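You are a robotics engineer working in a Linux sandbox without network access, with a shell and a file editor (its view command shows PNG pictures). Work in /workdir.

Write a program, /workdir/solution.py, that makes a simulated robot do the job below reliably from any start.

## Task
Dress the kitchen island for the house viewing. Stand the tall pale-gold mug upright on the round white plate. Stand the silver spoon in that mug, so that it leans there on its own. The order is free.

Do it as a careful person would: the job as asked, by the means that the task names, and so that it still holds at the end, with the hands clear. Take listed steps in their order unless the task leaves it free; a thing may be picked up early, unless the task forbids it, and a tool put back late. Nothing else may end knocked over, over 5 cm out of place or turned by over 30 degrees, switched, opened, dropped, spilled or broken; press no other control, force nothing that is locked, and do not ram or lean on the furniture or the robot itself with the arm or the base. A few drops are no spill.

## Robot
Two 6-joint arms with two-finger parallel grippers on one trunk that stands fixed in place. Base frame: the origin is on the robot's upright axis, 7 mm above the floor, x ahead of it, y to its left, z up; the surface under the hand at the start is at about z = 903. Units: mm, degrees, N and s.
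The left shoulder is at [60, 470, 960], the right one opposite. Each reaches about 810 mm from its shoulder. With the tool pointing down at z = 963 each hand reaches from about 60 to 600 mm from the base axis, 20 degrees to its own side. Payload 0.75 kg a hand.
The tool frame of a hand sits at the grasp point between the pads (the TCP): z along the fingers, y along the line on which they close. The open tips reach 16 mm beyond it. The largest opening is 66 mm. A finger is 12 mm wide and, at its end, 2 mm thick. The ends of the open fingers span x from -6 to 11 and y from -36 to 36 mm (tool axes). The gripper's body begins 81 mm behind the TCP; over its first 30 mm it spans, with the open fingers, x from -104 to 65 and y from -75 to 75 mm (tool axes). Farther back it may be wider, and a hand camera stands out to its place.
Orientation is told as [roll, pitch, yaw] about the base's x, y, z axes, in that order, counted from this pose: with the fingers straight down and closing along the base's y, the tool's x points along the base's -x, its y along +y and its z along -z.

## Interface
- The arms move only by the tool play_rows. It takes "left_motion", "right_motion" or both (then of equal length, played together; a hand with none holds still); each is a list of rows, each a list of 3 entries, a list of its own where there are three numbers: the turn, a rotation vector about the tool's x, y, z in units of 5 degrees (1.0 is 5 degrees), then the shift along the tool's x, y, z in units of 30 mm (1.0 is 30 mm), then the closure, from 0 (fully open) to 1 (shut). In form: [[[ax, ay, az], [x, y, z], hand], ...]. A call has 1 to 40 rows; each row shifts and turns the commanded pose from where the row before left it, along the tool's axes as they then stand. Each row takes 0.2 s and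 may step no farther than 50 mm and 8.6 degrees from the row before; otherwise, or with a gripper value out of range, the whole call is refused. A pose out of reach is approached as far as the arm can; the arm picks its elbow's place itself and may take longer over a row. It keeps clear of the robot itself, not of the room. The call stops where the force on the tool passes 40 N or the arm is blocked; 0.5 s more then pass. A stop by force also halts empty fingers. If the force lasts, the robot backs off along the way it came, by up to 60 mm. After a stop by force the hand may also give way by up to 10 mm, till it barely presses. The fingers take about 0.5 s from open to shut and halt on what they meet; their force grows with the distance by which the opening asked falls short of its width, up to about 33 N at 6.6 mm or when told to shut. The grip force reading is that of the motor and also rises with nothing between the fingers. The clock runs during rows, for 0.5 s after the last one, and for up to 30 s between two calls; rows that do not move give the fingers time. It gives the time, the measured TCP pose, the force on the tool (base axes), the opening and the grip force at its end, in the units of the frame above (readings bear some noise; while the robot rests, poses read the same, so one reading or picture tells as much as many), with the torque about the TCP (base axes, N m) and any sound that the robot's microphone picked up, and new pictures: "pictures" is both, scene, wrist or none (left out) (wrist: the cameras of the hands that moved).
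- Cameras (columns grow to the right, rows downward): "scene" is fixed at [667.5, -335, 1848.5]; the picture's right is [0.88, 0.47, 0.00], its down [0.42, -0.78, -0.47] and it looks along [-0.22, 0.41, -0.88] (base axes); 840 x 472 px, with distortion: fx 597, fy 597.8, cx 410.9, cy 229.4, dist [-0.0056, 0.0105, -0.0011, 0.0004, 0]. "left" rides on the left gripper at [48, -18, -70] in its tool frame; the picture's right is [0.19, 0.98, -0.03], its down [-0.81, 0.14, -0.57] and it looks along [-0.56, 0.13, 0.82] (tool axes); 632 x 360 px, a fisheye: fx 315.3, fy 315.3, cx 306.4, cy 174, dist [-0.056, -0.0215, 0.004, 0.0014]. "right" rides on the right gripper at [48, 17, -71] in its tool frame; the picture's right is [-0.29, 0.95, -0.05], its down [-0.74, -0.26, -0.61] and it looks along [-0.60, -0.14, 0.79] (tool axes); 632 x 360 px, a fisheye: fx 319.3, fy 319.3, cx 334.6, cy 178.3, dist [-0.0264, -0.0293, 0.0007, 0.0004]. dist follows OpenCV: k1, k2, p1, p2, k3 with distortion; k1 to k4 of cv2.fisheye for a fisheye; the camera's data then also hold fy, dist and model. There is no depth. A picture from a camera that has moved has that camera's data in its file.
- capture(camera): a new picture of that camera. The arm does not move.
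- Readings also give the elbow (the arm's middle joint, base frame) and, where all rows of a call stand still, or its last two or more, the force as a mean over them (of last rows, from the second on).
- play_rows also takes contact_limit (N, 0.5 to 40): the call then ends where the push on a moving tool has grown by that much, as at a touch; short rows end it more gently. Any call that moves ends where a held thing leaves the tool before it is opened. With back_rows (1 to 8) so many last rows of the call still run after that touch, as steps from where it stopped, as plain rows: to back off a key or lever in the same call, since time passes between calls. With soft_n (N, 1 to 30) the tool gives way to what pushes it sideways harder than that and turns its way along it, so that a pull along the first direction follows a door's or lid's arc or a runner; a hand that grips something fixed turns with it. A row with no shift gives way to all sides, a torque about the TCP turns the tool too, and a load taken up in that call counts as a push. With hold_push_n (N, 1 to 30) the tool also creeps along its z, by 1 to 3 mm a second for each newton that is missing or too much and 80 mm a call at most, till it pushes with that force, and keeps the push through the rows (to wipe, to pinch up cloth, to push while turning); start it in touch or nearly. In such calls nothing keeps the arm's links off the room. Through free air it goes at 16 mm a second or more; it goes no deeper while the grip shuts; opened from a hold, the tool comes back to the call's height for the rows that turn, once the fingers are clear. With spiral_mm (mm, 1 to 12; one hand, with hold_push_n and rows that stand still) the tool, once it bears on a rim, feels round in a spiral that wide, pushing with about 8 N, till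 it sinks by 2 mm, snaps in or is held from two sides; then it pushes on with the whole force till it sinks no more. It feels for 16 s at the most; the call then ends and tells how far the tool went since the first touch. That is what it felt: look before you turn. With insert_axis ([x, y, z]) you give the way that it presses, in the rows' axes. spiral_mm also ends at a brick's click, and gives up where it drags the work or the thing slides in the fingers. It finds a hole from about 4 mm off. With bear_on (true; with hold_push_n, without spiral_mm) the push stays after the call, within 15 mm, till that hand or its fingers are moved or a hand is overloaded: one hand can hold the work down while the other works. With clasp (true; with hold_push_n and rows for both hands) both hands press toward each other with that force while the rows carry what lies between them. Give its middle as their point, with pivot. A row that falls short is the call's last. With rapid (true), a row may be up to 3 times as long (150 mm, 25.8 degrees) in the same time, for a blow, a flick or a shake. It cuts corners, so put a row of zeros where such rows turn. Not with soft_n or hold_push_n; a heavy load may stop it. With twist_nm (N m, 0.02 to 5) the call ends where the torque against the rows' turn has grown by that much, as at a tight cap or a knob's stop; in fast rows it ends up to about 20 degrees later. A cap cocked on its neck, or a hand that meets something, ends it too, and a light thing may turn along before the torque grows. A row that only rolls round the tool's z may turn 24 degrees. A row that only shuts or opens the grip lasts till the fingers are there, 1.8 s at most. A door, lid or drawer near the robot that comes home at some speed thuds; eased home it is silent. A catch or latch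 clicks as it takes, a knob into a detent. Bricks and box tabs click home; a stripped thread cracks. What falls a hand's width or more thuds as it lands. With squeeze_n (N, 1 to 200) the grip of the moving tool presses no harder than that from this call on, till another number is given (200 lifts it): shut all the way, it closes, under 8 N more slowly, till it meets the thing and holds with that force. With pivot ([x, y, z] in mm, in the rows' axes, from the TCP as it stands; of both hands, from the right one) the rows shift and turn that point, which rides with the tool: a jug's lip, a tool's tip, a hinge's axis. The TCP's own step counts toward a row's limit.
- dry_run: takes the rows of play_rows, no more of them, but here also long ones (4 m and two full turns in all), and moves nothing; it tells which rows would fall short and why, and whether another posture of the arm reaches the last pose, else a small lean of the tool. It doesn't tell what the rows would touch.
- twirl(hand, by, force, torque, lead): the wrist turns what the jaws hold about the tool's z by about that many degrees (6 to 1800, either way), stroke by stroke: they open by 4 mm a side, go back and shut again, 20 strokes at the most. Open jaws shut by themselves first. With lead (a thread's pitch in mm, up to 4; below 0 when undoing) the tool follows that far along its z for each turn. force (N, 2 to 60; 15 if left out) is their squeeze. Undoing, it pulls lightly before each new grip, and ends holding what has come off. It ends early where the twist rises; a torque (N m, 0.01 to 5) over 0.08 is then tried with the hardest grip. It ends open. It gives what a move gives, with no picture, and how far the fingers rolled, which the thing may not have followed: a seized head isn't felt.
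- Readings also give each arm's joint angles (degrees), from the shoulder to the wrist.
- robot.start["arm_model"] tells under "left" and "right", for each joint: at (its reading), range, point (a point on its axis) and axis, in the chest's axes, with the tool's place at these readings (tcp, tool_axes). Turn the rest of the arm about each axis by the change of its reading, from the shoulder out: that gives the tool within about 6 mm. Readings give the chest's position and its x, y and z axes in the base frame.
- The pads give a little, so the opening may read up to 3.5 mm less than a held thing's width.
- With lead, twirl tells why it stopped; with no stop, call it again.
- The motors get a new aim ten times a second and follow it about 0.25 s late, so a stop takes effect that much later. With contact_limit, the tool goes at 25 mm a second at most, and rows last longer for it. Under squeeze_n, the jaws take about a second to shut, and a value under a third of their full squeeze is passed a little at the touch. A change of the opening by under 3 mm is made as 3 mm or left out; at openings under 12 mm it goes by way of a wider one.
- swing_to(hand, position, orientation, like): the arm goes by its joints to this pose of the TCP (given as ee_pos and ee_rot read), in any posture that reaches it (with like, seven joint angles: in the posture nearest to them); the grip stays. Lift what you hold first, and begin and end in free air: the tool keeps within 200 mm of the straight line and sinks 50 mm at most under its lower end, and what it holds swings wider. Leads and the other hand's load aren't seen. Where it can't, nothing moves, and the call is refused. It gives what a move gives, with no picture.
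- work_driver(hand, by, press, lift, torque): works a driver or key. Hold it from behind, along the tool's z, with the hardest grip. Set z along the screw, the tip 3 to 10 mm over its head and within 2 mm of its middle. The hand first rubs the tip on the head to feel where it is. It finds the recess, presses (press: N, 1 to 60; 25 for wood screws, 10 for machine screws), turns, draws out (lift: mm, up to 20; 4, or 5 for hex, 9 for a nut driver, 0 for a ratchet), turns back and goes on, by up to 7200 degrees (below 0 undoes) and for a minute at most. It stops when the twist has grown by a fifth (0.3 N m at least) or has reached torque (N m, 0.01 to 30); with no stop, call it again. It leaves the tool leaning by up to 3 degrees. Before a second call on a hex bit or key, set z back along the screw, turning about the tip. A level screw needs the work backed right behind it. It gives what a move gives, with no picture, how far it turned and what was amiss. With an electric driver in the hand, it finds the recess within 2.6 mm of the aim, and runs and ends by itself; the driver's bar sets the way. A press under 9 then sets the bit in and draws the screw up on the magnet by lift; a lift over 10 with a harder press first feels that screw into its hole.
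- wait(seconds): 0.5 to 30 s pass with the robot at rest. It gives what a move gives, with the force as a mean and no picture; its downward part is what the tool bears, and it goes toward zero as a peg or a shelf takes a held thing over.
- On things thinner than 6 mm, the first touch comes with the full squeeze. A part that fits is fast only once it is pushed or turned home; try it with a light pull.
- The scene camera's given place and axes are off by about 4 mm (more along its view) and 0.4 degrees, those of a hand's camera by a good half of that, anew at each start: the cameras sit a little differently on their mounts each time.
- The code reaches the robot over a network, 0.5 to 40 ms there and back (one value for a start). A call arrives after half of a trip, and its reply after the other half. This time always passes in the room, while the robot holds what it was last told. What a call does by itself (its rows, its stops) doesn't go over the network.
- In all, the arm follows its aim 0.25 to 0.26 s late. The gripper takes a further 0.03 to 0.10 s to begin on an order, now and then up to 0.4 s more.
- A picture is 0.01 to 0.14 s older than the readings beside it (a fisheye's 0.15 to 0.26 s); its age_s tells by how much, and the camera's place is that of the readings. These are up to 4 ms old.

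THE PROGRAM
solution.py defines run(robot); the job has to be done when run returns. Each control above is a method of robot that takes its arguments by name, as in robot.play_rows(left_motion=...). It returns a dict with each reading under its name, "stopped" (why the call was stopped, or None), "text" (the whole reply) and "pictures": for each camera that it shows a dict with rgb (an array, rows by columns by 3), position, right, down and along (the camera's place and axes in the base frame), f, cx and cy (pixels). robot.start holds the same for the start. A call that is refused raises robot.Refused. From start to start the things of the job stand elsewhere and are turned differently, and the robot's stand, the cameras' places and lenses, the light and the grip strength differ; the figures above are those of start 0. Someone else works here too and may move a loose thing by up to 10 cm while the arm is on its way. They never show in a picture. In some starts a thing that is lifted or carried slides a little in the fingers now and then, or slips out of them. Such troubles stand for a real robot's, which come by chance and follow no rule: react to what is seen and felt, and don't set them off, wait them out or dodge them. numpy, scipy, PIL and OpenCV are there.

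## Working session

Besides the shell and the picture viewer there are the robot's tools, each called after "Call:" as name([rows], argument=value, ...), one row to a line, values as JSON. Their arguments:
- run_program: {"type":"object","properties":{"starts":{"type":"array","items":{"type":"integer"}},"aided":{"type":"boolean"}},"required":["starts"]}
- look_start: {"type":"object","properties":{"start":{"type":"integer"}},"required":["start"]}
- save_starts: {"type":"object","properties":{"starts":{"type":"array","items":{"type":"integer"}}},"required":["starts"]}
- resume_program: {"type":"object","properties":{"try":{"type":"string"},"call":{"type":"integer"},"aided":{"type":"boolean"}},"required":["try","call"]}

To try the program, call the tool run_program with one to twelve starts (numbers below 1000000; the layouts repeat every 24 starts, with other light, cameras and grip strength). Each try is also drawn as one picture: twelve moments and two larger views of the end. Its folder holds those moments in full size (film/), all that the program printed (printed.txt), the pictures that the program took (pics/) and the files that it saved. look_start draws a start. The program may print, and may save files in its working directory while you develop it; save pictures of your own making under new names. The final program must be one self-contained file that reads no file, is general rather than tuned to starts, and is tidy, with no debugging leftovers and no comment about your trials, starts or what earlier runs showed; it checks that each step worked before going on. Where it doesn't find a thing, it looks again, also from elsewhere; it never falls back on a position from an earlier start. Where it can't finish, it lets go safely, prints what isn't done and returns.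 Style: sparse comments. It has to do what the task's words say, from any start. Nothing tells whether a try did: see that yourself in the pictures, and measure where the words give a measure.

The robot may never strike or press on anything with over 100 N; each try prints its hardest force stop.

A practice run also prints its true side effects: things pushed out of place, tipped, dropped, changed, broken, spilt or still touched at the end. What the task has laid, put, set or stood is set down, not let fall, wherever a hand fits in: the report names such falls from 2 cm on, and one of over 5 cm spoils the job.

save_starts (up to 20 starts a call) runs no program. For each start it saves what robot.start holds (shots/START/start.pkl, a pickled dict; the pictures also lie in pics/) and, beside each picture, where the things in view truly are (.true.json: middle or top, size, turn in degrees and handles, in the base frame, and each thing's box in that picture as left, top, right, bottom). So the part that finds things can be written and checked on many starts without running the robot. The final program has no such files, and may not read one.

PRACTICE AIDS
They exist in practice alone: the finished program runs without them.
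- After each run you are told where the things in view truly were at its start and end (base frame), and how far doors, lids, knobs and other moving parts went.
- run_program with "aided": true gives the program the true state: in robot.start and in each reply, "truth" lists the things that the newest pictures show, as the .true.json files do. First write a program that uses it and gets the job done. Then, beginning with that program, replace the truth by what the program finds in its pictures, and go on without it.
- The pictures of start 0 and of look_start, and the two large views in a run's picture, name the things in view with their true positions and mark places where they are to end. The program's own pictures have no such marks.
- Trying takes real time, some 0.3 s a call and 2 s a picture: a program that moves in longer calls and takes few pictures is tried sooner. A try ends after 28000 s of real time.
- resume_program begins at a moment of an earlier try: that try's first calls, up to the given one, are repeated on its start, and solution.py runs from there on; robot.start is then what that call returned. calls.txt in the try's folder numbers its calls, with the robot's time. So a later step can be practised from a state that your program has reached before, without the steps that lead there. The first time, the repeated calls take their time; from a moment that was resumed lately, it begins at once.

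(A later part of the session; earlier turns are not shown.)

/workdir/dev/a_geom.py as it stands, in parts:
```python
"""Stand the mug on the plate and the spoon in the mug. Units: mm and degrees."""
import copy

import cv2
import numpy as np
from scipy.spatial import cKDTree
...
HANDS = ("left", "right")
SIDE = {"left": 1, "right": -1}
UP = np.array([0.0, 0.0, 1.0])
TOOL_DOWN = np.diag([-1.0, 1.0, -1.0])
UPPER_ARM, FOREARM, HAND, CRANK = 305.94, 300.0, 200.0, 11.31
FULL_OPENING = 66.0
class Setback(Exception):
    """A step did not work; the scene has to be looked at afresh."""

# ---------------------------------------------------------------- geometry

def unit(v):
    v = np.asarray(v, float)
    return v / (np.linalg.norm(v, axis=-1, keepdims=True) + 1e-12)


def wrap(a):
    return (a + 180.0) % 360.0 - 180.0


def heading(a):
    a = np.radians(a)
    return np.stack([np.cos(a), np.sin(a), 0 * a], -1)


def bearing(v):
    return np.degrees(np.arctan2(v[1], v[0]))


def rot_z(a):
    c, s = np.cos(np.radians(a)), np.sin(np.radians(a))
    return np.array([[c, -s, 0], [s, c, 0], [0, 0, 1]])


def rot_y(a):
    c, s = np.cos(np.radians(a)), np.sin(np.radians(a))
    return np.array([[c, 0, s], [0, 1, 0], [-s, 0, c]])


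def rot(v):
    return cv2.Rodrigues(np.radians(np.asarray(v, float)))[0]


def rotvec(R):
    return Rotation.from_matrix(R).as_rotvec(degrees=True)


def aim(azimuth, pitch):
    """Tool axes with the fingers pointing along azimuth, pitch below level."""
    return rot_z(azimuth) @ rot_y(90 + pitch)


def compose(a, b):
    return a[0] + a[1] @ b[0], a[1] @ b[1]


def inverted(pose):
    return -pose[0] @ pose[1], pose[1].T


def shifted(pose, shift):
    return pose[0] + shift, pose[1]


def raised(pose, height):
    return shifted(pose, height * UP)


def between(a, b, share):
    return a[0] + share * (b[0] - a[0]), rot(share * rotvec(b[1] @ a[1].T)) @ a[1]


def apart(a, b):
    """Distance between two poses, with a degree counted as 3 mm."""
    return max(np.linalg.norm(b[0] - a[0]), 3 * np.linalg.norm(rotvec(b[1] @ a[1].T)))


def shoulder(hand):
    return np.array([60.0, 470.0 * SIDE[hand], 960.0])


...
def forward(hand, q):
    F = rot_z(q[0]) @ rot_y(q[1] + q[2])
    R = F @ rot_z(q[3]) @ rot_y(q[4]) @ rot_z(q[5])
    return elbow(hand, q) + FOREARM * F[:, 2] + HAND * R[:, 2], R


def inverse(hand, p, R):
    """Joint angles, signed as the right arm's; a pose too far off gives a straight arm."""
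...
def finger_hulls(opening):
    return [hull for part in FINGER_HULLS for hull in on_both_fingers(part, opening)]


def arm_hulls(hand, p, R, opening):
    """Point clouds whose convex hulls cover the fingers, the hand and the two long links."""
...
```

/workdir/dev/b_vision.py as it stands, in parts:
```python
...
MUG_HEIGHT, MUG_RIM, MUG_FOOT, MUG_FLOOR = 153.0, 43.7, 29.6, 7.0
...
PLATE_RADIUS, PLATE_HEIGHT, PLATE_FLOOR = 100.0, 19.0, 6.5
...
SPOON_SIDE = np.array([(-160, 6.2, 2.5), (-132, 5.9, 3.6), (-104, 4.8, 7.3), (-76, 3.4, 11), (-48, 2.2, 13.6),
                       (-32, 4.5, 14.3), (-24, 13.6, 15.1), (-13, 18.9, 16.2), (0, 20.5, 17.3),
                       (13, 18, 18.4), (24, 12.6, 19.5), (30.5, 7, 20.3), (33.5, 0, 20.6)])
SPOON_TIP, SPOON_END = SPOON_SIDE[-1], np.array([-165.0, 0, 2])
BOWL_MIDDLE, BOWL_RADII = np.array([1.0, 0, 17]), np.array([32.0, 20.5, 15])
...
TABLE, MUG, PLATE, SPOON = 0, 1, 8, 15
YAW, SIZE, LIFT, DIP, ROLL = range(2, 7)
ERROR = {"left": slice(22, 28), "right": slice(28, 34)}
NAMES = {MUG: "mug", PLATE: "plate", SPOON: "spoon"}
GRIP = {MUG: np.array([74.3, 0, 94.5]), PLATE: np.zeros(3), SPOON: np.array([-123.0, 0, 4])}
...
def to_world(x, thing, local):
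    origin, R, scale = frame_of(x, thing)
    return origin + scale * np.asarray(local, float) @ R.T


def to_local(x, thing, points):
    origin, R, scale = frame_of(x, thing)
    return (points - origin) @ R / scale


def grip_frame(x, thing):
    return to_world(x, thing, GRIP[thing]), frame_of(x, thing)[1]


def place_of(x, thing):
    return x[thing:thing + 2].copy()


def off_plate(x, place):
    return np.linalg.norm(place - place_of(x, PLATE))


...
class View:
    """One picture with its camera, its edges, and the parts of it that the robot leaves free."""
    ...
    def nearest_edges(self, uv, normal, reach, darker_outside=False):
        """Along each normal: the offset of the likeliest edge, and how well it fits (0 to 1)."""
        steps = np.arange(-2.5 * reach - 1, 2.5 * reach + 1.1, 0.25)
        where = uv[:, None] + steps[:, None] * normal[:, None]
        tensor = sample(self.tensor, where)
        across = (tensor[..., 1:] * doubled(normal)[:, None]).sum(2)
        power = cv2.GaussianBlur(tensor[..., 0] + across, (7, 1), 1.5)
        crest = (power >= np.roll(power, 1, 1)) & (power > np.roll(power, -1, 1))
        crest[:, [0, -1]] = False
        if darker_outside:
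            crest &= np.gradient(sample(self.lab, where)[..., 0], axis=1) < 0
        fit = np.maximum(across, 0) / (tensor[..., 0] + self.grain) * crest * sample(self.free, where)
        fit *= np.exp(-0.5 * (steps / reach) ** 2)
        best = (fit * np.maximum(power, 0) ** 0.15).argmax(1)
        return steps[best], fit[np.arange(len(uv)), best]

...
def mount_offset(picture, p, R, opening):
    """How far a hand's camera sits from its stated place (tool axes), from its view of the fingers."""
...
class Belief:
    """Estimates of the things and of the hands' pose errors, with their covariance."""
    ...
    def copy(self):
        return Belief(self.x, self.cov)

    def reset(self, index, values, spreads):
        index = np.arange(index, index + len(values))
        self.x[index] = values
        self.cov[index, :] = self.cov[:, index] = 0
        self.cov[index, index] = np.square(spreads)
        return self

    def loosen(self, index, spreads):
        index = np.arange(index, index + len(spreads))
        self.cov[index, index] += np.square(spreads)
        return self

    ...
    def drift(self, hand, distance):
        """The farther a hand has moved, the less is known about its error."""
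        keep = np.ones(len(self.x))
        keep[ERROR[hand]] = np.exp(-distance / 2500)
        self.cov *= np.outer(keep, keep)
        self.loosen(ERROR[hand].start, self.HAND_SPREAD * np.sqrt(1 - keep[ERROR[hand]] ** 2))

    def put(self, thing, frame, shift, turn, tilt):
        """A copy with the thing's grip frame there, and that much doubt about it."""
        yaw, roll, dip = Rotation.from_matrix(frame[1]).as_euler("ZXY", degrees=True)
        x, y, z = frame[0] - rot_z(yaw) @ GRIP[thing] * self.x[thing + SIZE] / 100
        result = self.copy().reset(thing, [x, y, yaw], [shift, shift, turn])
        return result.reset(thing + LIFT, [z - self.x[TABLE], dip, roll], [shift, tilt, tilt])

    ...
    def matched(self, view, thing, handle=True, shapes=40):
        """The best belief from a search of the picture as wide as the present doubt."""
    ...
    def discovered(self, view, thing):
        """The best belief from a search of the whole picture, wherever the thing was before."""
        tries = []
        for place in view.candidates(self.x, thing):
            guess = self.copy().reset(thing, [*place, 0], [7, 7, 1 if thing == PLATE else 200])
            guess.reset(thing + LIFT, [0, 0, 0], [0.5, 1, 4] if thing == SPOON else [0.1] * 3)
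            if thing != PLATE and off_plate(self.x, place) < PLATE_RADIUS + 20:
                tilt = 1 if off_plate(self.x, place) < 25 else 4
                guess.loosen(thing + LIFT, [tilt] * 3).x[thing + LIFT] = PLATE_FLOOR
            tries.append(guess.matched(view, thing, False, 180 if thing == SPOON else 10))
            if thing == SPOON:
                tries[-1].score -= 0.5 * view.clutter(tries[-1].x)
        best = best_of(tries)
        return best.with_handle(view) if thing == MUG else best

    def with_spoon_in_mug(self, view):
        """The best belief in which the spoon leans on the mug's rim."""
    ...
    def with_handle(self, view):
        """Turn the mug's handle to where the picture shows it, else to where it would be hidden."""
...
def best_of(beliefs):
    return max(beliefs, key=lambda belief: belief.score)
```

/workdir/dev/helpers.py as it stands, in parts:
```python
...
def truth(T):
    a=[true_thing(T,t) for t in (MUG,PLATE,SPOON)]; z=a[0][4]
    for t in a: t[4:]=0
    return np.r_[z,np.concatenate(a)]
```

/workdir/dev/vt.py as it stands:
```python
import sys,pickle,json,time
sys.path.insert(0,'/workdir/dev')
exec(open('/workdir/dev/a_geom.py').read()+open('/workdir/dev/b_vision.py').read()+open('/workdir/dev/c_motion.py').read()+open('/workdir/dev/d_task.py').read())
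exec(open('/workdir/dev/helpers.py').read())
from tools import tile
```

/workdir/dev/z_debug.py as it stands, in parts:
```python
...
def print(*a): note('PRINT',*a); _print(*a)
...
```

```bash
cd /workdir; f=$(grep -l "short by 12.0" runs/018*/log.txt); echo $f; d=$(dirname $f); sed -n '80,86p' $d/calls.txt | cut -c1-300; grep follow $f | sed 's/.* q \[/[/; s/\].*/]/' | tr -s ' ' | uniq | head -40 | tr '\n' ' '; f=$(grep -l "short by 3.0" runs/018*/log.txt); echo; echo $f;  grep -B3 "short by 3.0" $f | sed 's/  */ /g' | cut -c1-250; python3 - <<'E'
import pickle,numpy as np
for s in list(range(0,80,7))+[26,42,8]:
    st=pickle.load(open(f'shots/{s}/start.pkl','rb')); print(s,st['left_joint angles'],st['right_joint angles'])
E
```

```text
runs/018_start26/log.txt
80 179.2 s play_rows
81 182.1 s play_rows
82 185.8 s play_rows
83 187.4 s play_rows
84 188.7 s play_rows
[ 49 -14 88 -4 96 23] [-50 -13 88 5 96 -23] [ 8 28 56 6 92 98] [ 0 27 71 8 82 89] [-1 28 71 9 80 88] [-1 28 73 10 78 87] [-1 28 73 10 77 87] [-1 28 74 10 76 87] [-1 28 74 10 75 87] [-1 26 73 10 76 87] [ 0 28 75 10 76 87] [ 0 26 62 9 89 89] [ 4 34 49 13 102 98] [ 0 35 55 8 97 92] [ 0 34 58 7 93 91] [ 0 35 61 7 91 91] [ 0 35 61 7 90 91] [ 0 35 62 7 89 91] [ 0 35 63 7 88 91] [ 0 35 63 7 87 91] [ 0 34 61 6 89 91] [ 0 35 63 7 87 91] [ 0 35 49 7 102 92] [ 7 20 70 5 79 100] [ 2 20 79 6 71 91] [ 1 21 80 6 69 90] [ 1 22 80 5 68 90] [ 1 23 81 5 68 90] [ 1 23 81 5 67 90] [ 1 23 82 5 66 90] [ 1 23 82 5 65 90] [ 1 23 83 5 64 90] [ 1 23 81 5 67 90] [ 1 23 82 5 65 90] [ 1 20 71 5 78 91]  self.follow(max(routes, key=lambda item: item[0]  File "solution.py", line 590, in follow  print(roll,t[5]  File "solution.py", line 590, in follow 
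runs/018_start8/log.txt
[ 291.6 #133] grip right 40 38.6 0.1 mug[486 94 980] y91 t0 z910 spoon[ 504 -292 918] y92 t17 z904
[ 294.6 #134] follow right 11 [ 508.1 -344.8 1006.3] miss [1.3 0.4 1.7] [ 0. -0.5 0. ] F [-0.3 0.6 -9.6] w 39.7 q [ 18 8 89 -6 62 120] mug[486 94 980] y91 t0 z910 spoon[ 504 -292 918] y92 t17 z904
[ 294.6 #134] PRINT -16 17.0 [3.4 1.9 1.3] [(73, 1.8), (73, 1.8), (73, 1.8), (73, 1.8), (73, 1.8), (75, 1.6), (75, 1.6)]
[ 294.6 #135] TEXT right hand out of reach, approached as far as the arm can: row 17 (row 17: joint 5 at its end (1 is at the shoulder); short by 3.0 mm and 2.0 degrees)
0 [-56.5, 1.3, 0.0, 80.6, 0.0, 99.1, -56.5] [61.7, 30.2, 0.0, 37.4, 0.0, 113.2, 61.6]
7 [-50.4, 3.1, 0.0, 79.5, -0.1, 99.4, -50.4] [60.2, 18.8, 0.0, 50.1, 0.0, 112.0, 60.1]
14 [-45.5, 3.3, 0.0, 78.5, -0.1, 100.3, -45.5] [59.9, 13.3, 0.0, 62.8, 0.0, 104.7, 59.9]
21 [-34.1, 3.2, 0.0, 79.6, 0.0, 99.3, -34.0] [49.5, 3.1, 0.0, 77.3, 0.0, 100.3, 49.5]
28 [49.6, 7.8, 0.0, 61.8, -0.1, 111.1, 49.6] [60.9, 24.5, 0.0, 44.5, 0.1, 112.0, 60.9]
35 [-42.2, -14.9, 0.0, 93.4, 0.0, 103.1, -42.2] [59.6, 8.4, 0.0, 64.1, 0.0, 108.2, 59.4]
42 [-31.7, 3.1, 0.0, 79.8, -0.1, 99.3, -31.8] [49.2, -0.6, 0.0, 81.5, 0.1, 99.7, 49.1]
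49 [-50.7, 3.1, 0.0, 79.7, 0.0, 99.3, -50.7] [60.3, 17.0, 0.0, 58.2, 0.0, 105.5, 60.3]
56 [-38.2, 3.2, 0.0, 78.2, 0.0, 100.7, -38.2] [59.7, 12.4, 0.0, 58.2, 0.0, 110.2, 59.6]
63 [-46.6, -15.2, 0.0, 95.7, -0.1, 101.2, -46.6] [60.2, 17.1, 0.0, 55.1, 0.0, 108.5, 60.1]
70 [37.8, -3.7, 0.0, 85.1, 0.0, 99.2, 37.7] [61.0, 23.7, 0.0, 47.9, 0.0, 109.3, 60.9]
77 [-43.0, 3.6, 0.0, 77.0, 0.0, 101.5, -43.1] [59.9, 13.4, 0.0, 61.6, 0.0, 105.9, 59.8]
26 [-28.6, 3.2, 0.0, 79.4, 0.0, 99.6, -28.5] [37.2, -5.8, 0.0, 81.0, 0.0, 105.4, 37.1]
42 [-31.7, 3.1, 0.0, 79.8, -0.1, 99.3, -31.8] [49.2, -0.6, 0.0, 81.5, 0.1, 99.7, 49.1]
8 [-38.2, 3.2, 0.0, 78.2, 0.0, 100.7, -38.2] [59.5, 7.8, 0.0, 70.2, 0.0, 102.8, 59.5]
```

```bash
cd /workdir; cat > solution.py <<'E'
def run(robot):
    def go(rows):
        r=robot.play_rows(right_motion=rows); print(r['right_ee_pos'],r['right_ee_rot'],r['stopped'],[l for l in r['text'].split('\n') if 'reach' in l or 'command' in l])
    print(robot.start['right_ee_pos'])
    go([[[0,0,0],[0,0,-0.5],0]]*10)
    go([[[0,0,0],[0,0,0],0]]*2)
    go([[[0,0,0],[0,0,0.5],0]]*4)
    try:
        r=robot.swing_to(hand='right',position=[270,-690,1150],orientation=[0,-10,-25],like=[-50,-13,0,88,5,96,-23]); print(r['text'])
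    except robot.Refused as e: print('refused',e)
    go([[[0,0,0],[0,0,0],0]]*2)
E
```

```text
(no output)
```

Call:
run_program(starts=[0], aided=true)

```text
start 0: the program ran to its end; ended at 7 s after 5 calls; force stops 0; side effects: none; picture: runs/019_start0/film.png
truly, at the start (base frame, mm): latte mug middle [504.0, 277.0, 981.0], turned 91.0 degrees; side plate top [704.0, 94.0, 909.0], turned -82.0 degrees; spoon middle [507.0, -110.0, 912.0], turned 91.0 degrees
truly, at the end (base frame, mm): latte mug middle [504.0, 277.0, 981.0], turned 91.0 degrees; side plate top [704.0, 94.0, 909.0], turned -82.0 degrees; spoon middle [507.0, -110.0, 912.0], turned 91.0 degrees
[286.3, -49.9, 1103.3]
[285.2, -51.2, 1135.7] [0.1, 0.0, 0.1] None ['right hand out of reach, approached as far as the arm can: row 2 (row 2: joint 5 at its end (1 is at the shoulder); short by 5.0 mm and 0.0 degrees)']
[285.4, -51.2, 1137.6] [0.5, -0.2, 0.1] None []
[286.2, -49.4, 1056.3] [-2.6, 1.5, 0.0] None []
time_s: 6.0
left_ee_pos: [258.4, 770.0, 1101.1]
left_ee_rot: [-0.9, 0.6, 0.0]
left_wrist_force: [3.1, 1.1, 2.0]
left_wrist_torque: [-0.24, 0.19, 0.06]
left_width: 66.0
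left_finger_force: 0.0
left_joint angles: [-56.5, 1.3, 0.0, 80.6, 0.0, 99.1, -56.6]
left_elbow: [97.0, 524.9, 1259.0]
right_ee_pos: [273.4, -692.8, 1142.1]
right_ee_rot: [0.7, -8.2, -25.1]
right_wrist_force: [10.4, -9.4, 10.5]
right_wrist_torque: [0.27, 0.38, -0.03]
right_width: 66.0
right_finger_force: 0.0
right_joint angles: [-48.7, -12.6, 0.0, 88.3, 3.9, 97.1, -23.0]
right_elbow: [54.9, -464.1, 1266.0]
chest position: [0.0, 0.1, 959.9]
chest axes: [[1.0, -0.0001, 0.0], [0.0001, 1.0, 0.0], [0.0, 0.0, 1.0]]
[273.3, -692.8, 1142.0] [0.7, -8.2, -25.1] None []
```

```bash
cd /workdir; cat > dev/c_motion.py <<'E'


# ------------------------------------------------------------------ motion

JOINT_LOW = np.array([-130, -90, 37, -150, 12, -166])
JOINT_HIGH = np.array([130, 66, 168, 150, 121, 166])
JOINT_ENDS = [-170, -100, 30, -173, 0, -173], [170, 69, 175, 173, 125, 173]


def leeway(hand, poses):
    """Degrees by which the joints stay off their limits and off a straight elbow or wrist."""
    q = np.array([inverse(hand, *pose) for pose in poses])
    return min((q - JOINT_LOW).min(), (JOINT_HIGH - q).min())


def eased(steps):
    s = np.linspace(0, 1, int(1.5 * steps) + 2)[1:]
    return s * s * (3 - 2 * s)


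def line(start, goal, step=12.0):
    return [between(start, goal, s) for s in eased(apart(start, goal) / step)]


def swept(hand, poses):
    return np.vstack([hull for pose in poses for hull in arm_hulls(hand, *pose, FULL_OPENING)])


def off_mug(x, points, headroom=50):
    """Least gap between the points and the mug, with headroom for a spoon in it."""
    local = to_local(x, MUG, points)
    beside = np.hypot(local[:, 0] - np.clip(local[:, 0], 0, 32), local[:, 1]) - 48
    return np.max([beside, local[:, 2] - MUG_HEIGHT - headroom, -local[:, 2]], axis=0).min()


def room(x, hand, poses):
    """Least gap between the arm and the mug or the flat things on the island."""
    points = swept(hand, poses)
    return min(off_mug(x, points), np.maximum(points[:, 2] - x[TABLE] - PLATE_HEIGHT, 230 - points[:, 0]).min())


class Arm:
    """One arm, steered in believed true poses, with the give of its joints made up for."""

    def __init__(self, job, hand):
        self.job, self.hand = job, hand
        self.order, self.opening, self.trail = self.reading, FULL_OPENING, []
        self.learnt = np.zeros((2, 6))
        self.home = np.array([270.0, 690.0 * SIDE[hand], 1150.0]), aim(25 * SIDE[hand], 80)
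        self.mount = mount_offset(job.picture(hand), *self.reading, self.width)

    @property
    def reading(self):
        turn = Rotation.from_euler("xyz", self.job.reply[self.hand + "_ee_rot"], degrees=True)
        return np.array(self.job.reply[self.hand + "_ee_pos"], float), turn.as_matrix() @ TOOL_DOWN

    @property
    def pose(self):
        (p, R), error = self.reading, self.job.x[ERROR[self.hand]]
        return p + error[:3], rot(error[3:]) @ R

    @property
    def width(self):
        return self.job.reply[self.hand + "_width"]

    @property
    def parked(self):
        return apart(self.reading, self.home) < 60

    def joints(self, pose):
        error = self.job.x[ERROR[self.hand]]
        return inverse(self.hand, pose[0] - error[:3], rot(error[3:]).T @ pose[1])

    def lags(self, q):
        """Reading minus order of each joint, while its angle grows and while it shrinks."""
        out = np.sin(np.radians([q[1] + CRANK, q[1] + q[2]])) @ [UPPER_ARM, FOREARM] / 500 - 1
        return self.learnt + [[-0.2, -0.1 + 1.6 * out, -0.6 - 0.9 * out, 0, 0, 0],
                              [0.2, 2.5 + 3.5 * out, 0.4 - 1.7 * out, 0, 0, 0]]

    def call(self, control, **arguments):
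        try:
            reply = self.job.reply = getattr(self.job.robot, control)(**arguments)
        except self.job.robot.Refused as refusal:
            raise Setback(str(refusal)) from refusal
        if reply["stopped"] or "out of reach" in reply["text"]:
            self.order = self.reading
            raise Setback(reply["stopped"] or f"a pose is out of the {self.hand} hand's reach")

    def play(self, orders, rest=1):
        rows, closure = [], 1 - self.opening / FULL_OPENING
        for p, R in orders:
            shift, turn = p - self.order[0], rotvec(self.order[1].T @ R)
            parts = int(max(np.linalg.norm(shift) / 48, np.linalg.norm(turn) / 8.4)) + 1
            for i in range(parts):
                axes = self.order[1] @ rot(turn * i / parts)
                rows.append([(turn / parts / 5).tolist(), (shift @ axes / parts / 30).tolist(), closure])
            self.order = p, R
        rows += [[[0, 0, 0], [0, 0, 0], closure]] * rest
        for first in range(0, len(rows), 40):
            self.call("play_rows", **{self.hand + "_motion": rows[first:first + 40]})

    def follow(self, poses, learn=True):
        self.job.belief.drift(self.hand, apart(self.pose, poses[-1]))
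        self.trail += poses
        q = inverse(self.hand, *self.reading)
        lag, orders = wrap(q - inverse(self.hand, *self.order)), []
        for pose in poses:
            goal = np.clip(self.joints(pose), *JOINT_ENDS)
            bounds = self.lags(goal)
            lag, q = np.clip(lag - 12 * wrap(goal - q), *bounds), goal
            orders.append(forward(self.hand, np.clip(q - lag, *JOINT_ENDS)))
        self.play(orders)
        if learn:
            miss = np.clip(wrap(inverse(self.hand, *self.reading) - q), -1.5, 1.5)
            self.learnt = np.clip(self.learnt + np.where(lag == bounds, 1.0, 0.5) * miss, -3, 3)

    def move(self, goal, step=12.0, within=2.0):
        for _ in range(4):
            self.follow(line(self.pose, goal, step))
            if np.linalg.norm(self.pose[0] - goal[0]) < within:
                return
        if np.linalg.norm(self.pose[0] - goal[0]) > 2 * within + 3:
            raise Setback(f"the {self.hand} hand does not get to its place")

    def travel(self, goal):
        """Go by the joints through free air, lifting the whole arm as far as the things require."""
        start, end = self.joints(self.pose), self.joints(goal)
        routes = []
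        for lifts in np.ndindex(3, 3):
            stops = [start, *(q - np.eye(6)[1] * min(15 * n, q[1] - JOINT_LOW[1])
                              for q, n in zip((start, end), lifts)), end]
            route = [forward(self.hand, a + s * (b - a)) for a, b in zip(stops, stops[1:])
                     for s in eased(np.max(abs(b - a) / [5, 5, 6, 10, 8, 10]))]
            gaps = [min(room(self.job.x, self.hand, [pose]), 90) for pose in route[::2]]
            routes.append((min(gaps) + 0.3 * np.mean(gaps) - 2 * sum(lifts), route))
        error, self.opening = self.job.x[ERROR[self.hand]], FULL_OPENING
        self.follow([(p + error[:3], rot(error[3:]) @ R) for p, R in best(routes)[1]])

    def park(self):
        if not self.parked:
            try:
                self.travel(self.home)
            except Setback:
                turn = Rotation.from_matrix(self.home[1] @ TOOL_DOWN).as_euler("xyz", degrees=True)
                self.call("swing_to", hand=self.hand, position=self.home[0].tolist(), orientation=turn.tolist(),
                          like=np.insert(inverse(self.hand, *self.home), 2, 0).tolist())
                self.order = self.home
        self.job.belief.reset(ERROR[self.hand].start, np.zeros(6), Belief.HAND_SPREAD)

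    def grip(self, opening):
        self.opening, self.trail = opening, [self.pose]
        self.play([], rest=5)

    def touch_down(self, goal, beyond, firmness):
        """Sink to the goal, or at most that far beyond it, till something bears the hand."""
        self.follow(line(self.pose, raised(goal, 22), 6))
        forces = []
        for height in np.arange(18, -beyond - 1, -4):
            self.follow(line(raised(goal, height + 4), raised(goal, height), 3), learn=False)
            forces.append(self.job.reply[self.hand + "_wrist_force"][2])
            stall = self.pose[0][2] - goal[0][2] - height
            if stall > 3 and stall + 0.6 * (forces[-1] - np.median(forces)) > firmness:
                return

    def put_back(self):
        """Take what the hand still holds back along the way that it came."""
        trail = list(self.trail)
        for _ in range(4):
            if self.opening > 0 or self.width < 0.5:
                return
            trail = trail[:np.argmin([apart(self.pose, pose) for pose in trail]) + 1]
            with suppress(Setback):
                self.follow(line(self.pose, trail[-1], 8) + trail[::-1])
                return

    def let_go(self, opening, way_out):
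        """Open the fingers, then back off as far as the arm can."""
        with suppress(Setback):
            self.grip(max(opening, self.opening))
        route = line(self.pose, shifted(self.pose, way_out), 8)
        while len(route) > 1 and leeway(self.hand, route[-1:]) < min(leeway(self.hand, route[:1]), 0) - 18:
            route.pop()
        with suppress(Setback):
            self.follow(route)
E
cat > dev/d_task.py <<'E'


# ---------------------------------------------------------------- planning
# A hold is the pose of a hand in a thing's grip frame. Plans are tuples that begin with their leeway.

HANDLE_PINCH, SPOON_PINCH = np.array([3.0, 0, 9]), np.array([3.0, 0, 14])
HANDLE_OPENING, SPOON_OPENING, CARRY_HEIGHT = 31.0, 28.0, 39.0
SPOON_PITCH, SPOON_POINT = 112.0, np.array([33.5, 0, 15])
AMPLE = 8.0


def pinch_pose(point, azimuth, pitch, pinch=SPOON_PINCH):
    R = aim(azimuth, pitch)
    return point - R @ pinch, R


def first_ample(plans):
    """The first plan with ample leeway, else the one with the most."""
    seen = []
    for plan in plans:
        if plan[0] >= AMPLE:
            return plan
        seen.append(plan)
    return best(seen)


def outward(hand, point):
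    return bearing(point[:2] - shoulder(hand)[:2])


def hands_near(point):
    return sorted(HANDS, key=lambda hand: np.linalg.norm(point[:2] - shoulder(hand)[:2]))


def on_plate(x):
    return off_plate(x, place_of(x, MUG)) < 20


def off_spoon(x, place):
    spine = to_world(x, SPOON, np.linspace(SPOON_END, SPOON_POINT, 11))
    return np.linalg.norm(spine[:, :2] - place, axis=1).min()


def with_mug(x, place, yaw):
    x = x.copy()
    lift = PLATE_FLOOR if off_plate(x, place) < 25 else 0
    x[[MUG, MUG + 1, MUG + YAW, MUG + LIFT, MUG + DIP, MUG + ROLL]] = *place, yaw, lift, 0, 0
    return x


def handle_pose(x, hold, back=0.0, aside=0.0):
    """One finger through the mug's handle and the other outside it, or that far short of it."""
    return compose(grip_frame(x, MUG), shifted(hold, [-aside, -back * np.sign(hold[1][1, 2]), 0]))


def hover_pose(x, hold):
    return raised(handle_pose(x, hold), CARRY_HEIGHT - x[MUG + LIFT])


def handle_leeway(hand, x, hold, back=60):
    return leeway(hand, [handle_pose(x, hold), handle_pose(x, hold, back), hover_pose(x, hold)])


def mug_grasp(hand, x):
    """Leeway and hold of a hand that takes the mug by its handle."""
    azimuth = -90 if to_local(x, MUG, shoulder(hand))[1] > 0 else 90
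    holds = [pinch_pose(0, azimuth, pitch, HANDLE_PINCH) for pitch in (22, 14, 34)]
    return first_ample((handle_leeway(hand, x, hold, 100), hold) for hold in holds)


def carry_leeway(hand, x, goal, hold):
    margin = handle_leeway(hand, goal, hold)
    if margin < 0:
        return margin
    return min(margin, leeway(hand, line(hover_pose(x, hold), hover_pose(goal, hold), 40)))


def placing(hand, x, hold):
    """Leeway and outcome of setting the mug on the plate, turned as little as will do."""
    plate = place_of(x, PLATE)
    goals = (with_mug(x, plate - short * heading(outward(hand, plate))[:2], x[MUG + YAW] + turn)
             for short in (0, 8) for turn in sorted(range(-120, 121, 8), key=abs))
    return first_ample((carry_leeway(hand, x, goal, hold), goal) for goal in goals)


def mug_plan(x):
    """Leeway, hand and outcome of taking the mug straight to the plate."""
    plans = []
    for hand in HANDS:
        margin, hold = mug_grasp(hand, x)
        then, goal = placing(hand, x, hold) if margin > -AMPLE else (-99, x)
        plans.append((min(margin, then), hand, goal))
    return best(plans)


def spoon_frame(x):
    """Grip frame of the lying spoon, with part of its roll as far as the table allows."""
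    roll = np.clip(0.6 * x[SPOON + ROLL], -11, 11) * (abs(x[SPOON + ROLL]) < 45)
    return to_world(x, SPOON, GRIP[SPOON]), rot_z(x[SPOON + YAW]) @ rot([roll, 0, 0])


def spoon_grasp(hand, x):
    """Leeway, skew and pitch of a hand that takes the lying spoon by its handle."""
    def plan(skew, pitch):
        pose = compose(spoon_frame(x), pinch_pose(0, 180 + skew, pitch))
        margin = leeway(hand, [pose, raised(pose, 45)])
        return min(margin, off_mug(x, swept(hand, [pose]), 0) - 15) if margin > 0 else margin, skew, pitch

    return first_ample(plan(skew, SPOON_PITCH + change)
                       for change in (0, -8, 6, -16) for skew in (0, -12, 12, -24, 24))


def hanging_pose(x, hold, point, azimuth, tilt):
    """The hand's pose with the spoon's point there, swung outward by tilt from plumb."""
    grip, axes = inverted(hold)
    chord = axes @ (SPOON_POINT - GRIP[SPOON]) * x[SPOON + SIZE] / 100
    R = aim(azimuth, np.degrees(np.arcsin(unit(chord)[2])) - tilt) @ rot_z(-bearing(chord))
    return point - R @ (grip + chord), R


def dipping_route(x, hold, azimuth, tilt, shares=(1, 0.66, 0.33, 0)):
    """Poses that take the spoon's point down the mug's axis, from over its rim (1) to its floor (0)."""
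    floor, rim = to_world(x, MUG, [MUG_FLOOR * UP, MUG_HEIGHT * UP])
    return [hanging_pose(x, hold, floor + s * (rim + 25 * UP - floor), azimuth, 1 + s * tilt) for s in shares]


def spoon_stances(hand, x, hold, side=1):
    """Leeway, azimuth and tilt of the ways to lower the spoon into the mug."""
    for tilt in (10, 28):
        for aside in (15, 30, 0, 50, -15, -30, -50):
            azimuth = outward(hand, place_of(x, MUG)) + side * aside
            yield leeway(hand, dipping_route(x, hold, azimuth, tilt)), azimuth, tilt


def spoon_plan(x):
    """Leeway and hand for standing the spoon in the mug as things are."""
    def plan(hand):
        margin, _, pitch = spoon_grasp(hand, x)
        return min(margin, first_ample(spoon_stances(hand, x, pinch_pose(0, 180, pitch)))[0]), hand

    return first_ample(plan(hand) for hand in hands_near(place_of(x, SPOON)))


def erecting_routes(hand, x, start, pitch):
    """Leeway, route, azimuth and tilt of the ways from the lying spoon to one that hangs beside the mug."""
    hold, point = pinch_pose(0, 180, pitch), start[0] + start[1] @ SPOON_PINCH
    ahead = outward(hand, point)
    first = wrap(bearing(start[1][:, 1]) - 90 - ahead)
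    spine = (np.linspace(0, SPOON_POINT - GRIP[SPOON], 5) - hold[0]) @ hold[1]
    for lift in (28, 100, 190):
        for margin, azimuth, tilt in spoon_stances(hand, x, hold, 1 if first > 0 else -1):
            last = azimuth - outward(hand, place_of(x, MUG))
            route = [pinch_pose(point + (lift + 152 * np.sin(s * np.pi / 2)) * UP,
                                ahead + first + s * (last - first), pitch - 94 * s) for s in eased(24)]
            top = dipping_route(x, hold, azimuth, tilt)[0]
            away = unit(np.append(point[:2] - place_of(x, MUG), 0))
            route += line(route[-1], shifted(top, 110 * away), 14)
            spoon = np.vstack([p + spine @ R.T for p, R in route[::3]])
            gap = min(off_mug(x, spoon, 0) - 5, off_mug(x, swept(hand, route[::5]), 0) - 15)
            yield min(margin, leeway(hand, route[::2]) + 4, gap), route, azimuth, tilt


def direct_plan(x, spoon_lies):
    """Leeway, hand and outcome of the first step of a plan without stopovers; no outcome means the spoon."""
    if on_plate(x):
        return *spoon_plan(x), None
    margin, hand, goal = mug_plan(x)
    if not spoon_lies:
        return margin, hand, goal
    after = spoon_plan(goal)[0] if off_spoon(x, place_of(x, PLATE)) > 65 else -99
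    before, spoon_hand = spoon_plan(x)
    if after >= min(before, AMPLE):
        return min(margin, after), hand, goal
    return min(margin, before), spoon_hand, None


def stopover_plans(x, spoon_lies, ground):
    """Leeway, hand and outcome of first moving the mug to a free spot, nearest spots first."""
    places = np.mgrid[ground[0][0]:ground[1][0]:35, ground[0][1]:ground[1][1]:35].reshape(2, -1).T
    grasps = {hand: mug_grasp(hand, x) for hand in HANDS}
    for place in sorted(places, key=lambda place: np.linalg.norm(place - place_of(x, MUG))):
        if off_plate(x, place) < x[PLATE + SIZE] / 100 * PLATE_RADIUS + 52 or spoon_lies and off_spoon(x, place) < 75:
            continue
        for turn in (0, -20, 20, -45, 45, -80, 80):
            goal = with_mug(x, place, x[MUG + YAW] + turn)
            for hand, (margin, hold) in grasps.items():
                if margin > -3 and carry_leeway(hand, x, goal, hold) >= min(margin - 2, AMPLE):
                    yield direct_plan(goal, spoon_lies)[0], hand, goal


# --------------------------------------------------------------------- job

SURE = {MUG: 0.5, PLATE: 0.55, SPOON: 0.36}
FOUND = {MUG: 0.57, PLATE: 0.65, SPOON: 0.47}


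class Job:
    def __init__(self, robot):
        self.robot, self.reply, self.belief = robot, robot.start, Belief()
        self.arms = {hand: Arm(self, hand) for hand in HANDS}
        self.spoon_lies, self.spoon_in, self.ground = True, False, None

    @property
    def x(self):
        return self.belief.x

    def other(self, arm):
        return self.arms[HANDS[arm.hand == "left"]]

    def take_arm(self, hand):
        self.other(self.arms[hand]).park()
        return self.arms[hand]

    # Looking

    def picture(self, camera):
        return self.robot.capture(camera=camera)["pictures"][camera]

    def view(self, camera):
        picture = dict(self.picture(camera))
        if camera in self.arms:
            picture["position"] = picture["position"] + self.arms[camera].reading[1] @ self.arms[camera].mount
        return View(camera, picture, {hand: (*arm.reading, arm.width) for hand, arm in self.arms.items()}, self.x)

    def accept(self, belief, thing, scores=SURE):
        if belief.score > scores[thing]:
            self.belief = belief
        return belief.score > scores[thing]

    def confirm(self, view, thing):
        """Whether the thing shows about where it is believed to be."""
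        return self.accept(self.belief.copy().loosen(thing, [2, 2, 1, 0.3]).matched(view, thing), thing)

    def find(self, view, thing):
        return self.confirm(view, thing) or self.accept(self.belief.discovered(view, thing), thing, FOUND)

    def expect(self, arm, thing):
        if not self.confirm(self.view(arm.hand), thing):
            raise Setback(f"the {NAMES[thing]} is not where it was")

    def watch(self, arm, point, distances, other_poses=()):
        """Bring a hand's camera to bear on a point, clear of the other arm in those poses, if it can."""
        other = self.other(arm)
        taken = cKDTree(swept(other.hand, [other.pose, *other_poses]))
        for distance in distances:
            for pitch in (80, 70, 60, 50):
                R = aim(outward(arm.hand, point), pitch)
                pose = point - distance * R @ unit([-0.42, 0, 1]), R
                if (leeway(arm.hand, [pose]) > 3 and room(self.x, arm.hand, [pose]) > 70
                        and taken.query(swept(arm.hand, [pose]))[0].min() > 90):
                    arm.travel(pose)
                    return True
        return False

    def search(self, thing, hint):
        """Look for a thing with the hands' cameras: at a hinted place, then all over the island."""
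        spots = [(hands_near(hint)[0], np.append(hint, self.x[TABLE]))]
        spots += [(hand, (shoulder(hand) + 560 * heading(-SIDE[hand] * inward)) * [1, 1, 0] + self.x[TABLE] * UP)
                  for hand in hands_near(hint) for inward in (45, 15, -15)]
        for hand, spot in spots:
            if (self.watch(self.take_arm(hand), spot, (220, 280, 340, 420))
                    and self.accept(self.belief.discovered(self.view(hand), thing), thing, FOUND)):
                return True
        return False

    def look_into_mug(self, hand):
        """Measure the mug from close by; gives the best belief with the spoon in it."""
        if not self.watch(self.take_arm(hand), to_world(self.x, MUG, [10, 0, 95]), (200, 240, 300, 380, 480)):
            return self.belief.copy()
        view = self.view(hand)
        if not self.accept(self.belief.matched(view, MUG, False).with_handle(view), MUG):
            raise Setback("the mug is not where it was")
        self.confirm(view, PLATE)
        return self.belief.with_spoon_in_mug(view)

    def survey(self):
        """Find all three things afresh."""
        for arm in self.arms.values():
            arm.park()
        view = self.view("scene")
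        for thing in (PLATE, MUG):
            if not self.confirm(view, thing):
                guess = self.belief.discovered(view, thing)
                if not (self.accept(guess, thing, FOUND) or self.search(thing, place_of(guess.x, thing))):
                    raise Impasse(f"no upright {NAMES[thing]} is to be seen")
        near, far = hands_near(place_of(self.x, MUG))
        leaning = self.look_into_mug(near)
        lying = self.belief.discovered(view, SPOON)
        if not self.spoon_lies and leaning.score < SURE[SPOON] and lying.score < FOUND[SPOON]:
            leaning = self.look_into_mug(far)
        odds = leaning.score - lying.score + (-0.15 if self.spoon_lies else 0.15)
        self.spoon_in = odds > 0 and self.accept(leaning, SPOON)
        self.spoon_lies = not self.spoon_in and (
            self.accept(lying, SPOON, FOUND) or self.search(SPOON, place_of(lying.x, SPOON)))

    def sight(self, arm, thing, holds, target):
        """Find the target again; gives the likeliest of the holds, corrected by the pictures."""
        other = self.other(arm)
        views = [self.view(camera) for camera in ["scene"] + [other.hand] * (not other.parked)]
        if not any([self.find(view, target) for view in views]):
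            raise Setback(f"the {NAMES[target]} is not to be seen")
        results = []
        for hold in holds:
            belief = self.belief.put(thing, compose(arm.pose, inverted(hold)), 7, 4 if thing == MUG else 0.1, 5)
            total = 0.0 if results else 0.15
            for view in views:
                match = belief.matched(view, thing)
                if match.score > SURE[thing]:
                    belief, total = match, total + match.score - 0.3
            results.append((total, belief))
        self.belief = best(results)[1]
        return compose(inverted(grip_frame(self.x, thing)), arm.pose)

    # The mug

    def take_mug(self, arm, hold):
        self.expect(arm, MUG)
        for back, aside in ((85, 15), (45, 0)):
            arm.move(handle_pose(self.x, hold, back, aside), within=6)
            self.expect(arm, MUG)
        arm.grip(HANDLE_OPENING)
        arm.move(handle_pose(self.x, hold, 22), 6)
        self.confirm(self.view(arm.hand), MUG)
        arm.move(handle_pose(self.x, hold), 5, within=2.5)
        arm.grip(0)
        if not 4 < arm.width < 14:
            raise Setback("the fingers have missed the mug's handle")

    def carry_mug(self, arm, hold, goal):
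        offset = place_of(goal, MUG) - place_of(goal, PLATE)
        arm.move(hover_pose(self.x, hold), 6, within=5)
        for _ in range(4):
            start, end = arm.pose, hover_pose(goal, hold)
            legs = int(apart(start, end) / 90) + 1
            for leg in range(1, legs + 1):
                arm.move(between(start, end, leg / legs), 12, within=5)
            hold = self.sight(arm, MUG, [hold], PLATE)
            if on_plate(goal) and off_plate(self.x, place_of(goal, PLATE)) > 15:
                margin, goal = placing(arm.hand, self.x, hold)
                offset = place_of(goal, MUG) - place_of(goal, PLATE)
                if margin < 0:
                    raise Setback("the plate has been moved out of reach")
            else:
                goal = with_mug(self.x, place_of(self.x, PLATE) + offset, goal[MUG + YAW])
            if apart(arm.pose, hover_pose(goal, hold)) < 10:
                break
        arm.touch_down(handle_pose(goal, hold), 14, 6.5)
        self.belief = self.belief.put(MUG, grip_frame(goal, MUG), 0.1, 5, 0.1).loosen(MUG, [7, 7])

    def move_mug(self, arm, goal):
        hold = mug_grasp(arm.hand, self.x)[1]
        back = first_ample((handle_leeway(arm.hand, self.x, hold, back) + AMPLE, back) for back in (140, 100))[1]
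        arm.travel(handle_pose(self.x, hold, back, 25))
        self.watch(self.other(arm), to_world(goal, MUG, 60 * UP), (280, 340, 420, 520, 640),
                   line(hover_pose(self.x, hold), hover_pose(goal, hold), 90))
        try:
            self.take_mug(arm, hold)
            self.carry_mug(arm, hold, goal)
        except Setback:
            arm.put_back()
            raise
        finally:
            arm.let_go(HANDLE_OPENING, -110 * unit(arm.pose[1][:, 2] * [1, 1, 0]))

    # The spoon

    def take_spoon(self, arm):
        """Gives the pose and the pitch with which the spoon was taken."""
        _, skew, pitch = spoon_grasp(arm.hand, self.x)
        hold = pinch_pose(0, 180 + skew, pitch)
        arm.travel(raised(compose(spoon_frame(self.x), hold), 95))
        self.expect(arm, SPOON)
        arm.opening = SPOON_OPENING + 12
        arm.move(raised(compose(spoon_frame(self.x), hold), 42), within=6)
        self.expect(arm, SPOON)
        arm.opening = SPOON_OPENING + abs(skew) / 3
        arm.touch_down(compose(spoon_frame(self.x), hold), 26, 10)
        arm.grip(0)
        start = arm.pose
        if 0.5 < arm.width < 17:
            arm.follow(line(start, raised(start, 16), 4))
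            arm.play([], rest=20)
        if not 0.5 < arm.width < 17:
            raise Setback("the fingers have missed the spoon")
        return start, pitch

    def dip_spoon(self, arm, hold, azimuth, tilt):
        """Bring the hanging spoon over the mug and lower it to the floor."""
        for look in range(5):
            twists = (90, -90) if arm.width < 4 and not look else (0,)
            holds = [compose((0, rot([twist, 0, 0]) @ rot_y(-droop)), hold) for droop in (0, 18, 36) for twist in twists]
            before = place_of(self.x, MUG)
            hold = self.sight(arm, SPOON, holds, MUG)
            if np.linalg.norm(place_of(self.x, MUG) - before) > 15 or leeway(
                    arm.hand, dipping_route(self.x, hold, azimuth, tilt)) < 0:
                side = 1 if wrap(azimuth - outward(arm.hand, before)) > 0 else -1
                margin, azimuth, tilt = first_ample(spoon_stances(arm.hand, self.x, hold, side))
                if margin < -5:
                    raise Setback("the spoon cannot be brought over the mug")
            top = dipping_route(self.x, hold, azimuth, tilt)[0]
            if apart(arm.pose, top) < 9:
                break
            if top[0][2] > arm.pose[0][2] + 8:
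                arm.move(raised(arm.pose, top[0][2] - arm.pose[0][2]), within=6)
            arm.move(top, 9, within=4)
        route = dipping_route(self.x, hold, azimuth, tilt, (1, 0.75, 0.5, 0.25, 0))
        for pose in route[:-1]:
            arm.move(pose, 8, within=4)
        rest = compose(inverted(arm.pose), route[-1])
        self.confirm(self.view(arm.hand), MUG)
        end = compose(arm.pose, rest)
        fingers = np.vstack(finger_hulls(arm.width)) @ end[1].T + end[0]
        rim = to_world(self.x, MUG, MUG_HEIGHT * UP)
        clearance = fingers[np.linalg.norm(fingers[:, :2] - rim[:2], axis=1) < 50, 2].min(initial=2000) - rim[2]
        arm.follow(line(arm.pose, raised(end, max(2 - clearance, 0)), 4))

    def stand_spoon(self, arm):
        self.watch(arm, to_world(self.x, SPOON, [-65, 0, 0]), (130, 170, 220, 280))
        self.belief.loosen(SPOON, [5, 5, 2, 1, 0, 1.5, 9])
        if not self.find(self.view(arm.hand), SPOON) or spoon_grasp(arm.hand, self.x)[0] < -3:
            raise Setback("the spoon is not where it was")
        hold = pinch_pose(0, 180, SPOON_PITCH)
        stances = [pose for aside in (-30, 30) for pose in
                   dipping_route(self.x, hold, outward(arm.hand, place_of(self.x, MUG)) + aside, 10, (1, 0))]
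        self.watch(self.other(arm), to_world(self.x, MUG, MUG_HEIGHT * UP), (220, 270, 330, 400, 500, 620),
                   [raised(compose(spoon_frame(self.x), hold), 95), *stances])
        try:
            start, pitch = self.take_spoon(arm)
            _, route, azimuth, tilt = first_ample(erecting_routes(arm.hand, self.x, start, pitch))
            arm.follow(line(arm.pose, route[0], 6))
            arm.follow(route[:37])
            arm.follow(route[37:])
            self.dip_spoon(arm, pinch_pose(0, 180, pitch), azimuth, tilt)
            self.spoon_lies = False
        except Setback:
            arm.put_back()
            raise
        finally:
            arm.let_go(40, 50 * UP - 55 * arm.pose[1][:, 2])

    # The whole

    def next_step(self):
        if self.ground is None:
            places = np.array([place_of(self.x, thing) for thing in (MUG, PLATE, SPOON)[:2 + self.spoon_lies]])
            self.ground = places.min(0) - [70, 80], places.max(0) + [0, 80]
        plan = direct_plan(self.x, self.spoon_lies)
        if plan[0] < 2:
            plan = first_ample(chain([plan], stopover_plans(self.x, self.spoon_lies, self.ground)))
        margin, hand, goal = plan
        if margin < -4:
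            raise Impasse("the things cannot be brought together")
        if goal is None:
            self.stand_spoon(self.take_arm(hand))
        else:
            self.move_mug(self.take_arm(hand), goal)

    def undone(self):
        return (["the mug does not stand on the plate"] * (not on_plate(self.x))
                + ["the spoon is not seen in the mug"] * (not self.spoon_in))

    def run(self):
        patience, undone = 16, ["the mug and the spoon have not been placed"]
        while patience >= 0:
            patience -= 1
            try:
                self.survey()
                undone = self.undone()
                if patience < 0 or on_plate(self.x) and not self.spoon_lies:
                    break
                self.next_step()
            except Setback as trouble:
                print("Setback:", trouble)
                patience -= 5 * isinstance(trouble, Impasse)
        for arm in self.arms.values():
            with suppress(Setback):
                arm.park()
        print("Not done: " + "; ".join(undone) if undone else "Done.")


def run(robot):
    Job(robot).run()
E
python3 - <<'E'
p='/workdir/dev/a_geom.py'; s=open(p).read()
s=s.replace("import copy\n","import copy\nfrom contextlib import suppress\nfrom itertools import chain\n")
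s=s.replace('''

# ---------------------------------------------------------------- geometry
''','''

class Impasse(Setback):
    """No step can be taken as things are."""


def best(options):
    """Of tuples that begin with a score, the highest."""
    return max(options, key=lambda option: option[0])


# ---------------------------------------------------------------- geometry
''')
open(p,'w').write(s)
p='/workdir/dev/b_vision.py'; s=open(p).read()
s=s.replace("SPOON_TIP, SPOON_END = SPOON_SIDE[-1], np.array([-165.0, 0, 2])","SPOON_END = np.array([-165.0, 0, 2])")
s=s.replace('''        best = (fit * np.maximum(power, 0) ** 0.15).argmax(1)
        return steps[best], fit[np.arange(len(uv)), best]''','''        peak = (fit * np.maximum(power, 0) ** 0.15).argmax(1)
        return steps[peak], fit[np.arange(len(uv)), peak]''')
s=s.replace('''        best = best_of(tries)
        return best.with_handle(view) if thing == MUG else best''','''        return best_of(tries).with_handle(view) if thing == MUG else best_of(tries)''')
open(p,'w').write(s)
E
cat > dev/t5.py <<'E'
from vt import *
class Fake(Job):
    def __init__(s,t):
        s.belief=Belief(); s.belief.x[:22]=t; s.spoon_in=False; s.spoon_lies=True; s.out=[]
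        places=np.array([place_of(s.x,th) for th in (MUG,PLATE,SPOON)]); s.ground=places.min(0)-[70,80],places.max(0)+[0,80]
    def take_arm(s,h): return h
    def move_mug(s,h,goal):
        m,hold=mug_grasp(h,s.x)
        s.out.append(f'{h[0]}:mug{np.int_(goal[1:4])}({m:.0f},{carry_leeway(h,s.x,goal,hold):.0f})'); s.belief.x=goal
    def stand_spoon(s,h):
        m,skew,pitch=spoon_grasp(h,s.x); r=first_ample(erecting_routes(h,s.x,compose(spoon_frame(s.x),pinch_pose(0,180+skew,pitch)),pitch))
        s.out.append(f'{h[0]}:spoon{np.int_((m,skew,pitch))}{np.int_([r[0],r[2]-outward(h,s.x[1:3]),r[3]])}'); s.spoon_in=True; s.spoon_lies=False; s.low=r[0]
def go(n,seed=None):
    j=Fake(truth(json.load(open(f'shots/{n}/pics/000_scene.true.json'))['things'])); t0=time.time(); j.low=9; ok=False
    if seed is not None:
        g=np.random.default_rng(seed); th=(MUG,SPOON,PLATE)[seed%3]; x0=j.x.copy()
        while 1:
            x=x0.copy(); x[th:th+2]+=g.uniform(70,100)*heading(g.uniform(0,360))[:2]; x[th+2]+=g.uniform(-1,1)*(180 if th==SPOON else 20)
            if off_plate(x,x[1:3])>140 and off_spoon(x,x[1:3])>60 and off_spoon(x,x[8:10])>100: break
        j.belief.x=x; j.out.append(f'{NAMES[th]}{np.int_(x[th:th+3])}')
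    try:
        for i in range(6):
            if j.spoon_in and on_plate(j.x): ok=True; break
            j.next_step()
    except Setback as e: j.out.append(str(e))
    if seed is None or not ok or j.low<0 or time.time()-t0>15: print(n,*j.out,round(time.time()-t0,1),flush=True)
    return ok
if __name__=='__main__':
  if len(sys.argv)>1:
    from multiprocessing import Pool
    print(np.mean(Pool(2).starmap(go,[(i//3%24,i) for i in range(int(sys.argv[1]))])))
  else:
    for n in range(24): go(n)
E
export OMP_NUM_THREADS=1; python3 dev/t5.py
```

```text
0 l:mug[469 154  91](16,18) r:spoon[ 30   0 112][ 0 15 28] l:mug[704  94  91](33,16) 1.7
1 l:mug[474 147  92](27,29) r:spoon[ 33   0 112][ 3 15 28] l:mug[678  77  92](35,20) 0.6
2 l:mug[550  12 110](30,18) r:mug[ 709 -213  102](15,8) r:spoon[ 31   0 112][  8 -15  10] 0.1
3 l:mug[543 -58  89](35,19) r:spoon[ 50   0 112][  9 -15  10] 0.0
4 l:mug[427 181  97](27,30) r:spoon[  8   0 112][-21 -15  10] l:mug[706 101  97](34,11) 1.6
5 l:mug[492 105 130](18,22) r:mug[ 690 -100  106](12,8) r:spoon[ 41   0 112][  9 -15  28] 1.1
6 l:mug[430 168  91](20,22) r:spoon[ 30   0 112][ 0 14 10] l:mug[651  78  91](31,27) 1.3
7 l:mug[455 147  93](30,34) r:spoon[ 36   0 112][  7 -15  28] l:mug[660  70  93](37,24) 0.5
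8 l:mug[451  70 111](38,37) r:mug[681 -72 111](11,9) r:spoon[ 45   0 112][  9 -15  28] 0.3
9 l:mug[429 157 135](28,17) r:mug[663 -58 111](7,8) r:spoon[ 42   0 112][ 10 -15  28] 3.5
10 l:mug[493 -49  85](20,21) r:mug[684 -83 109](12,9) r:spoon[ 41   0 112][  9 -15  28] 2.9
11 l:mug[484 107 129](17,22) r:mug[ 687 -128  105](14,13) r:spoon[ 42   0 112][ 10 -15  10] 1.2
12 l:mug[598  -5  88](25,22) r:spoon[ 42   0 112][  9 -15  10] 0.0
13 l:mug[690 448  79](25,8) l:spoon[ 10 -24 104][ 14 -30  10] 0.0
14 l:mug[636 -32  73](28,6) r:spoon[ 45   0 112][  9 -15  28] 0.1
15 l:mug[618   3  86](16,17) r:spoon[ 28   0 112][ 1 15 10] 0.2
16 l:mug[618  -4  84](15,15) r:spoon[ 44   0 112][ 10 -15  28] 0.1
17 l:mug[478  57 114](41,35) r:mug[ 696 -119  106](14,11) r:spoon[ 33   0 112][ 10 -15  28] 0.3
18 l:mug[505  35 106](31,34) r:mug[ 678 -226   98](9,11) r:spoon[ 46   0 112][  8 -15  10] 0.1
19 l:mug[490  92 133](28,16) r:mug[ 657 -130  109](11,11) r:spoon[ 47   0 112][  9 -15  10] 0.3
20 l:mug[495  31 111](38,34) r:mug[672 -92 111](10,8) r:spoon[ 43   0 112][ 10 -15  28] 0.4
21 l:mug[480  45 112](42,36) r:mug[ 662 -141  104](11,12) r:spoon[ 44   0 112][  9 -15  10] 0.1
22 l:mug[535  78  94](23,24) r:spoon[ 11   0 112][-21 -15  10] 0.2
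23 l:mug[578  -5  96](33,22) r:spoon[ 15 -12 112][-21 -15  10] 0.2
```

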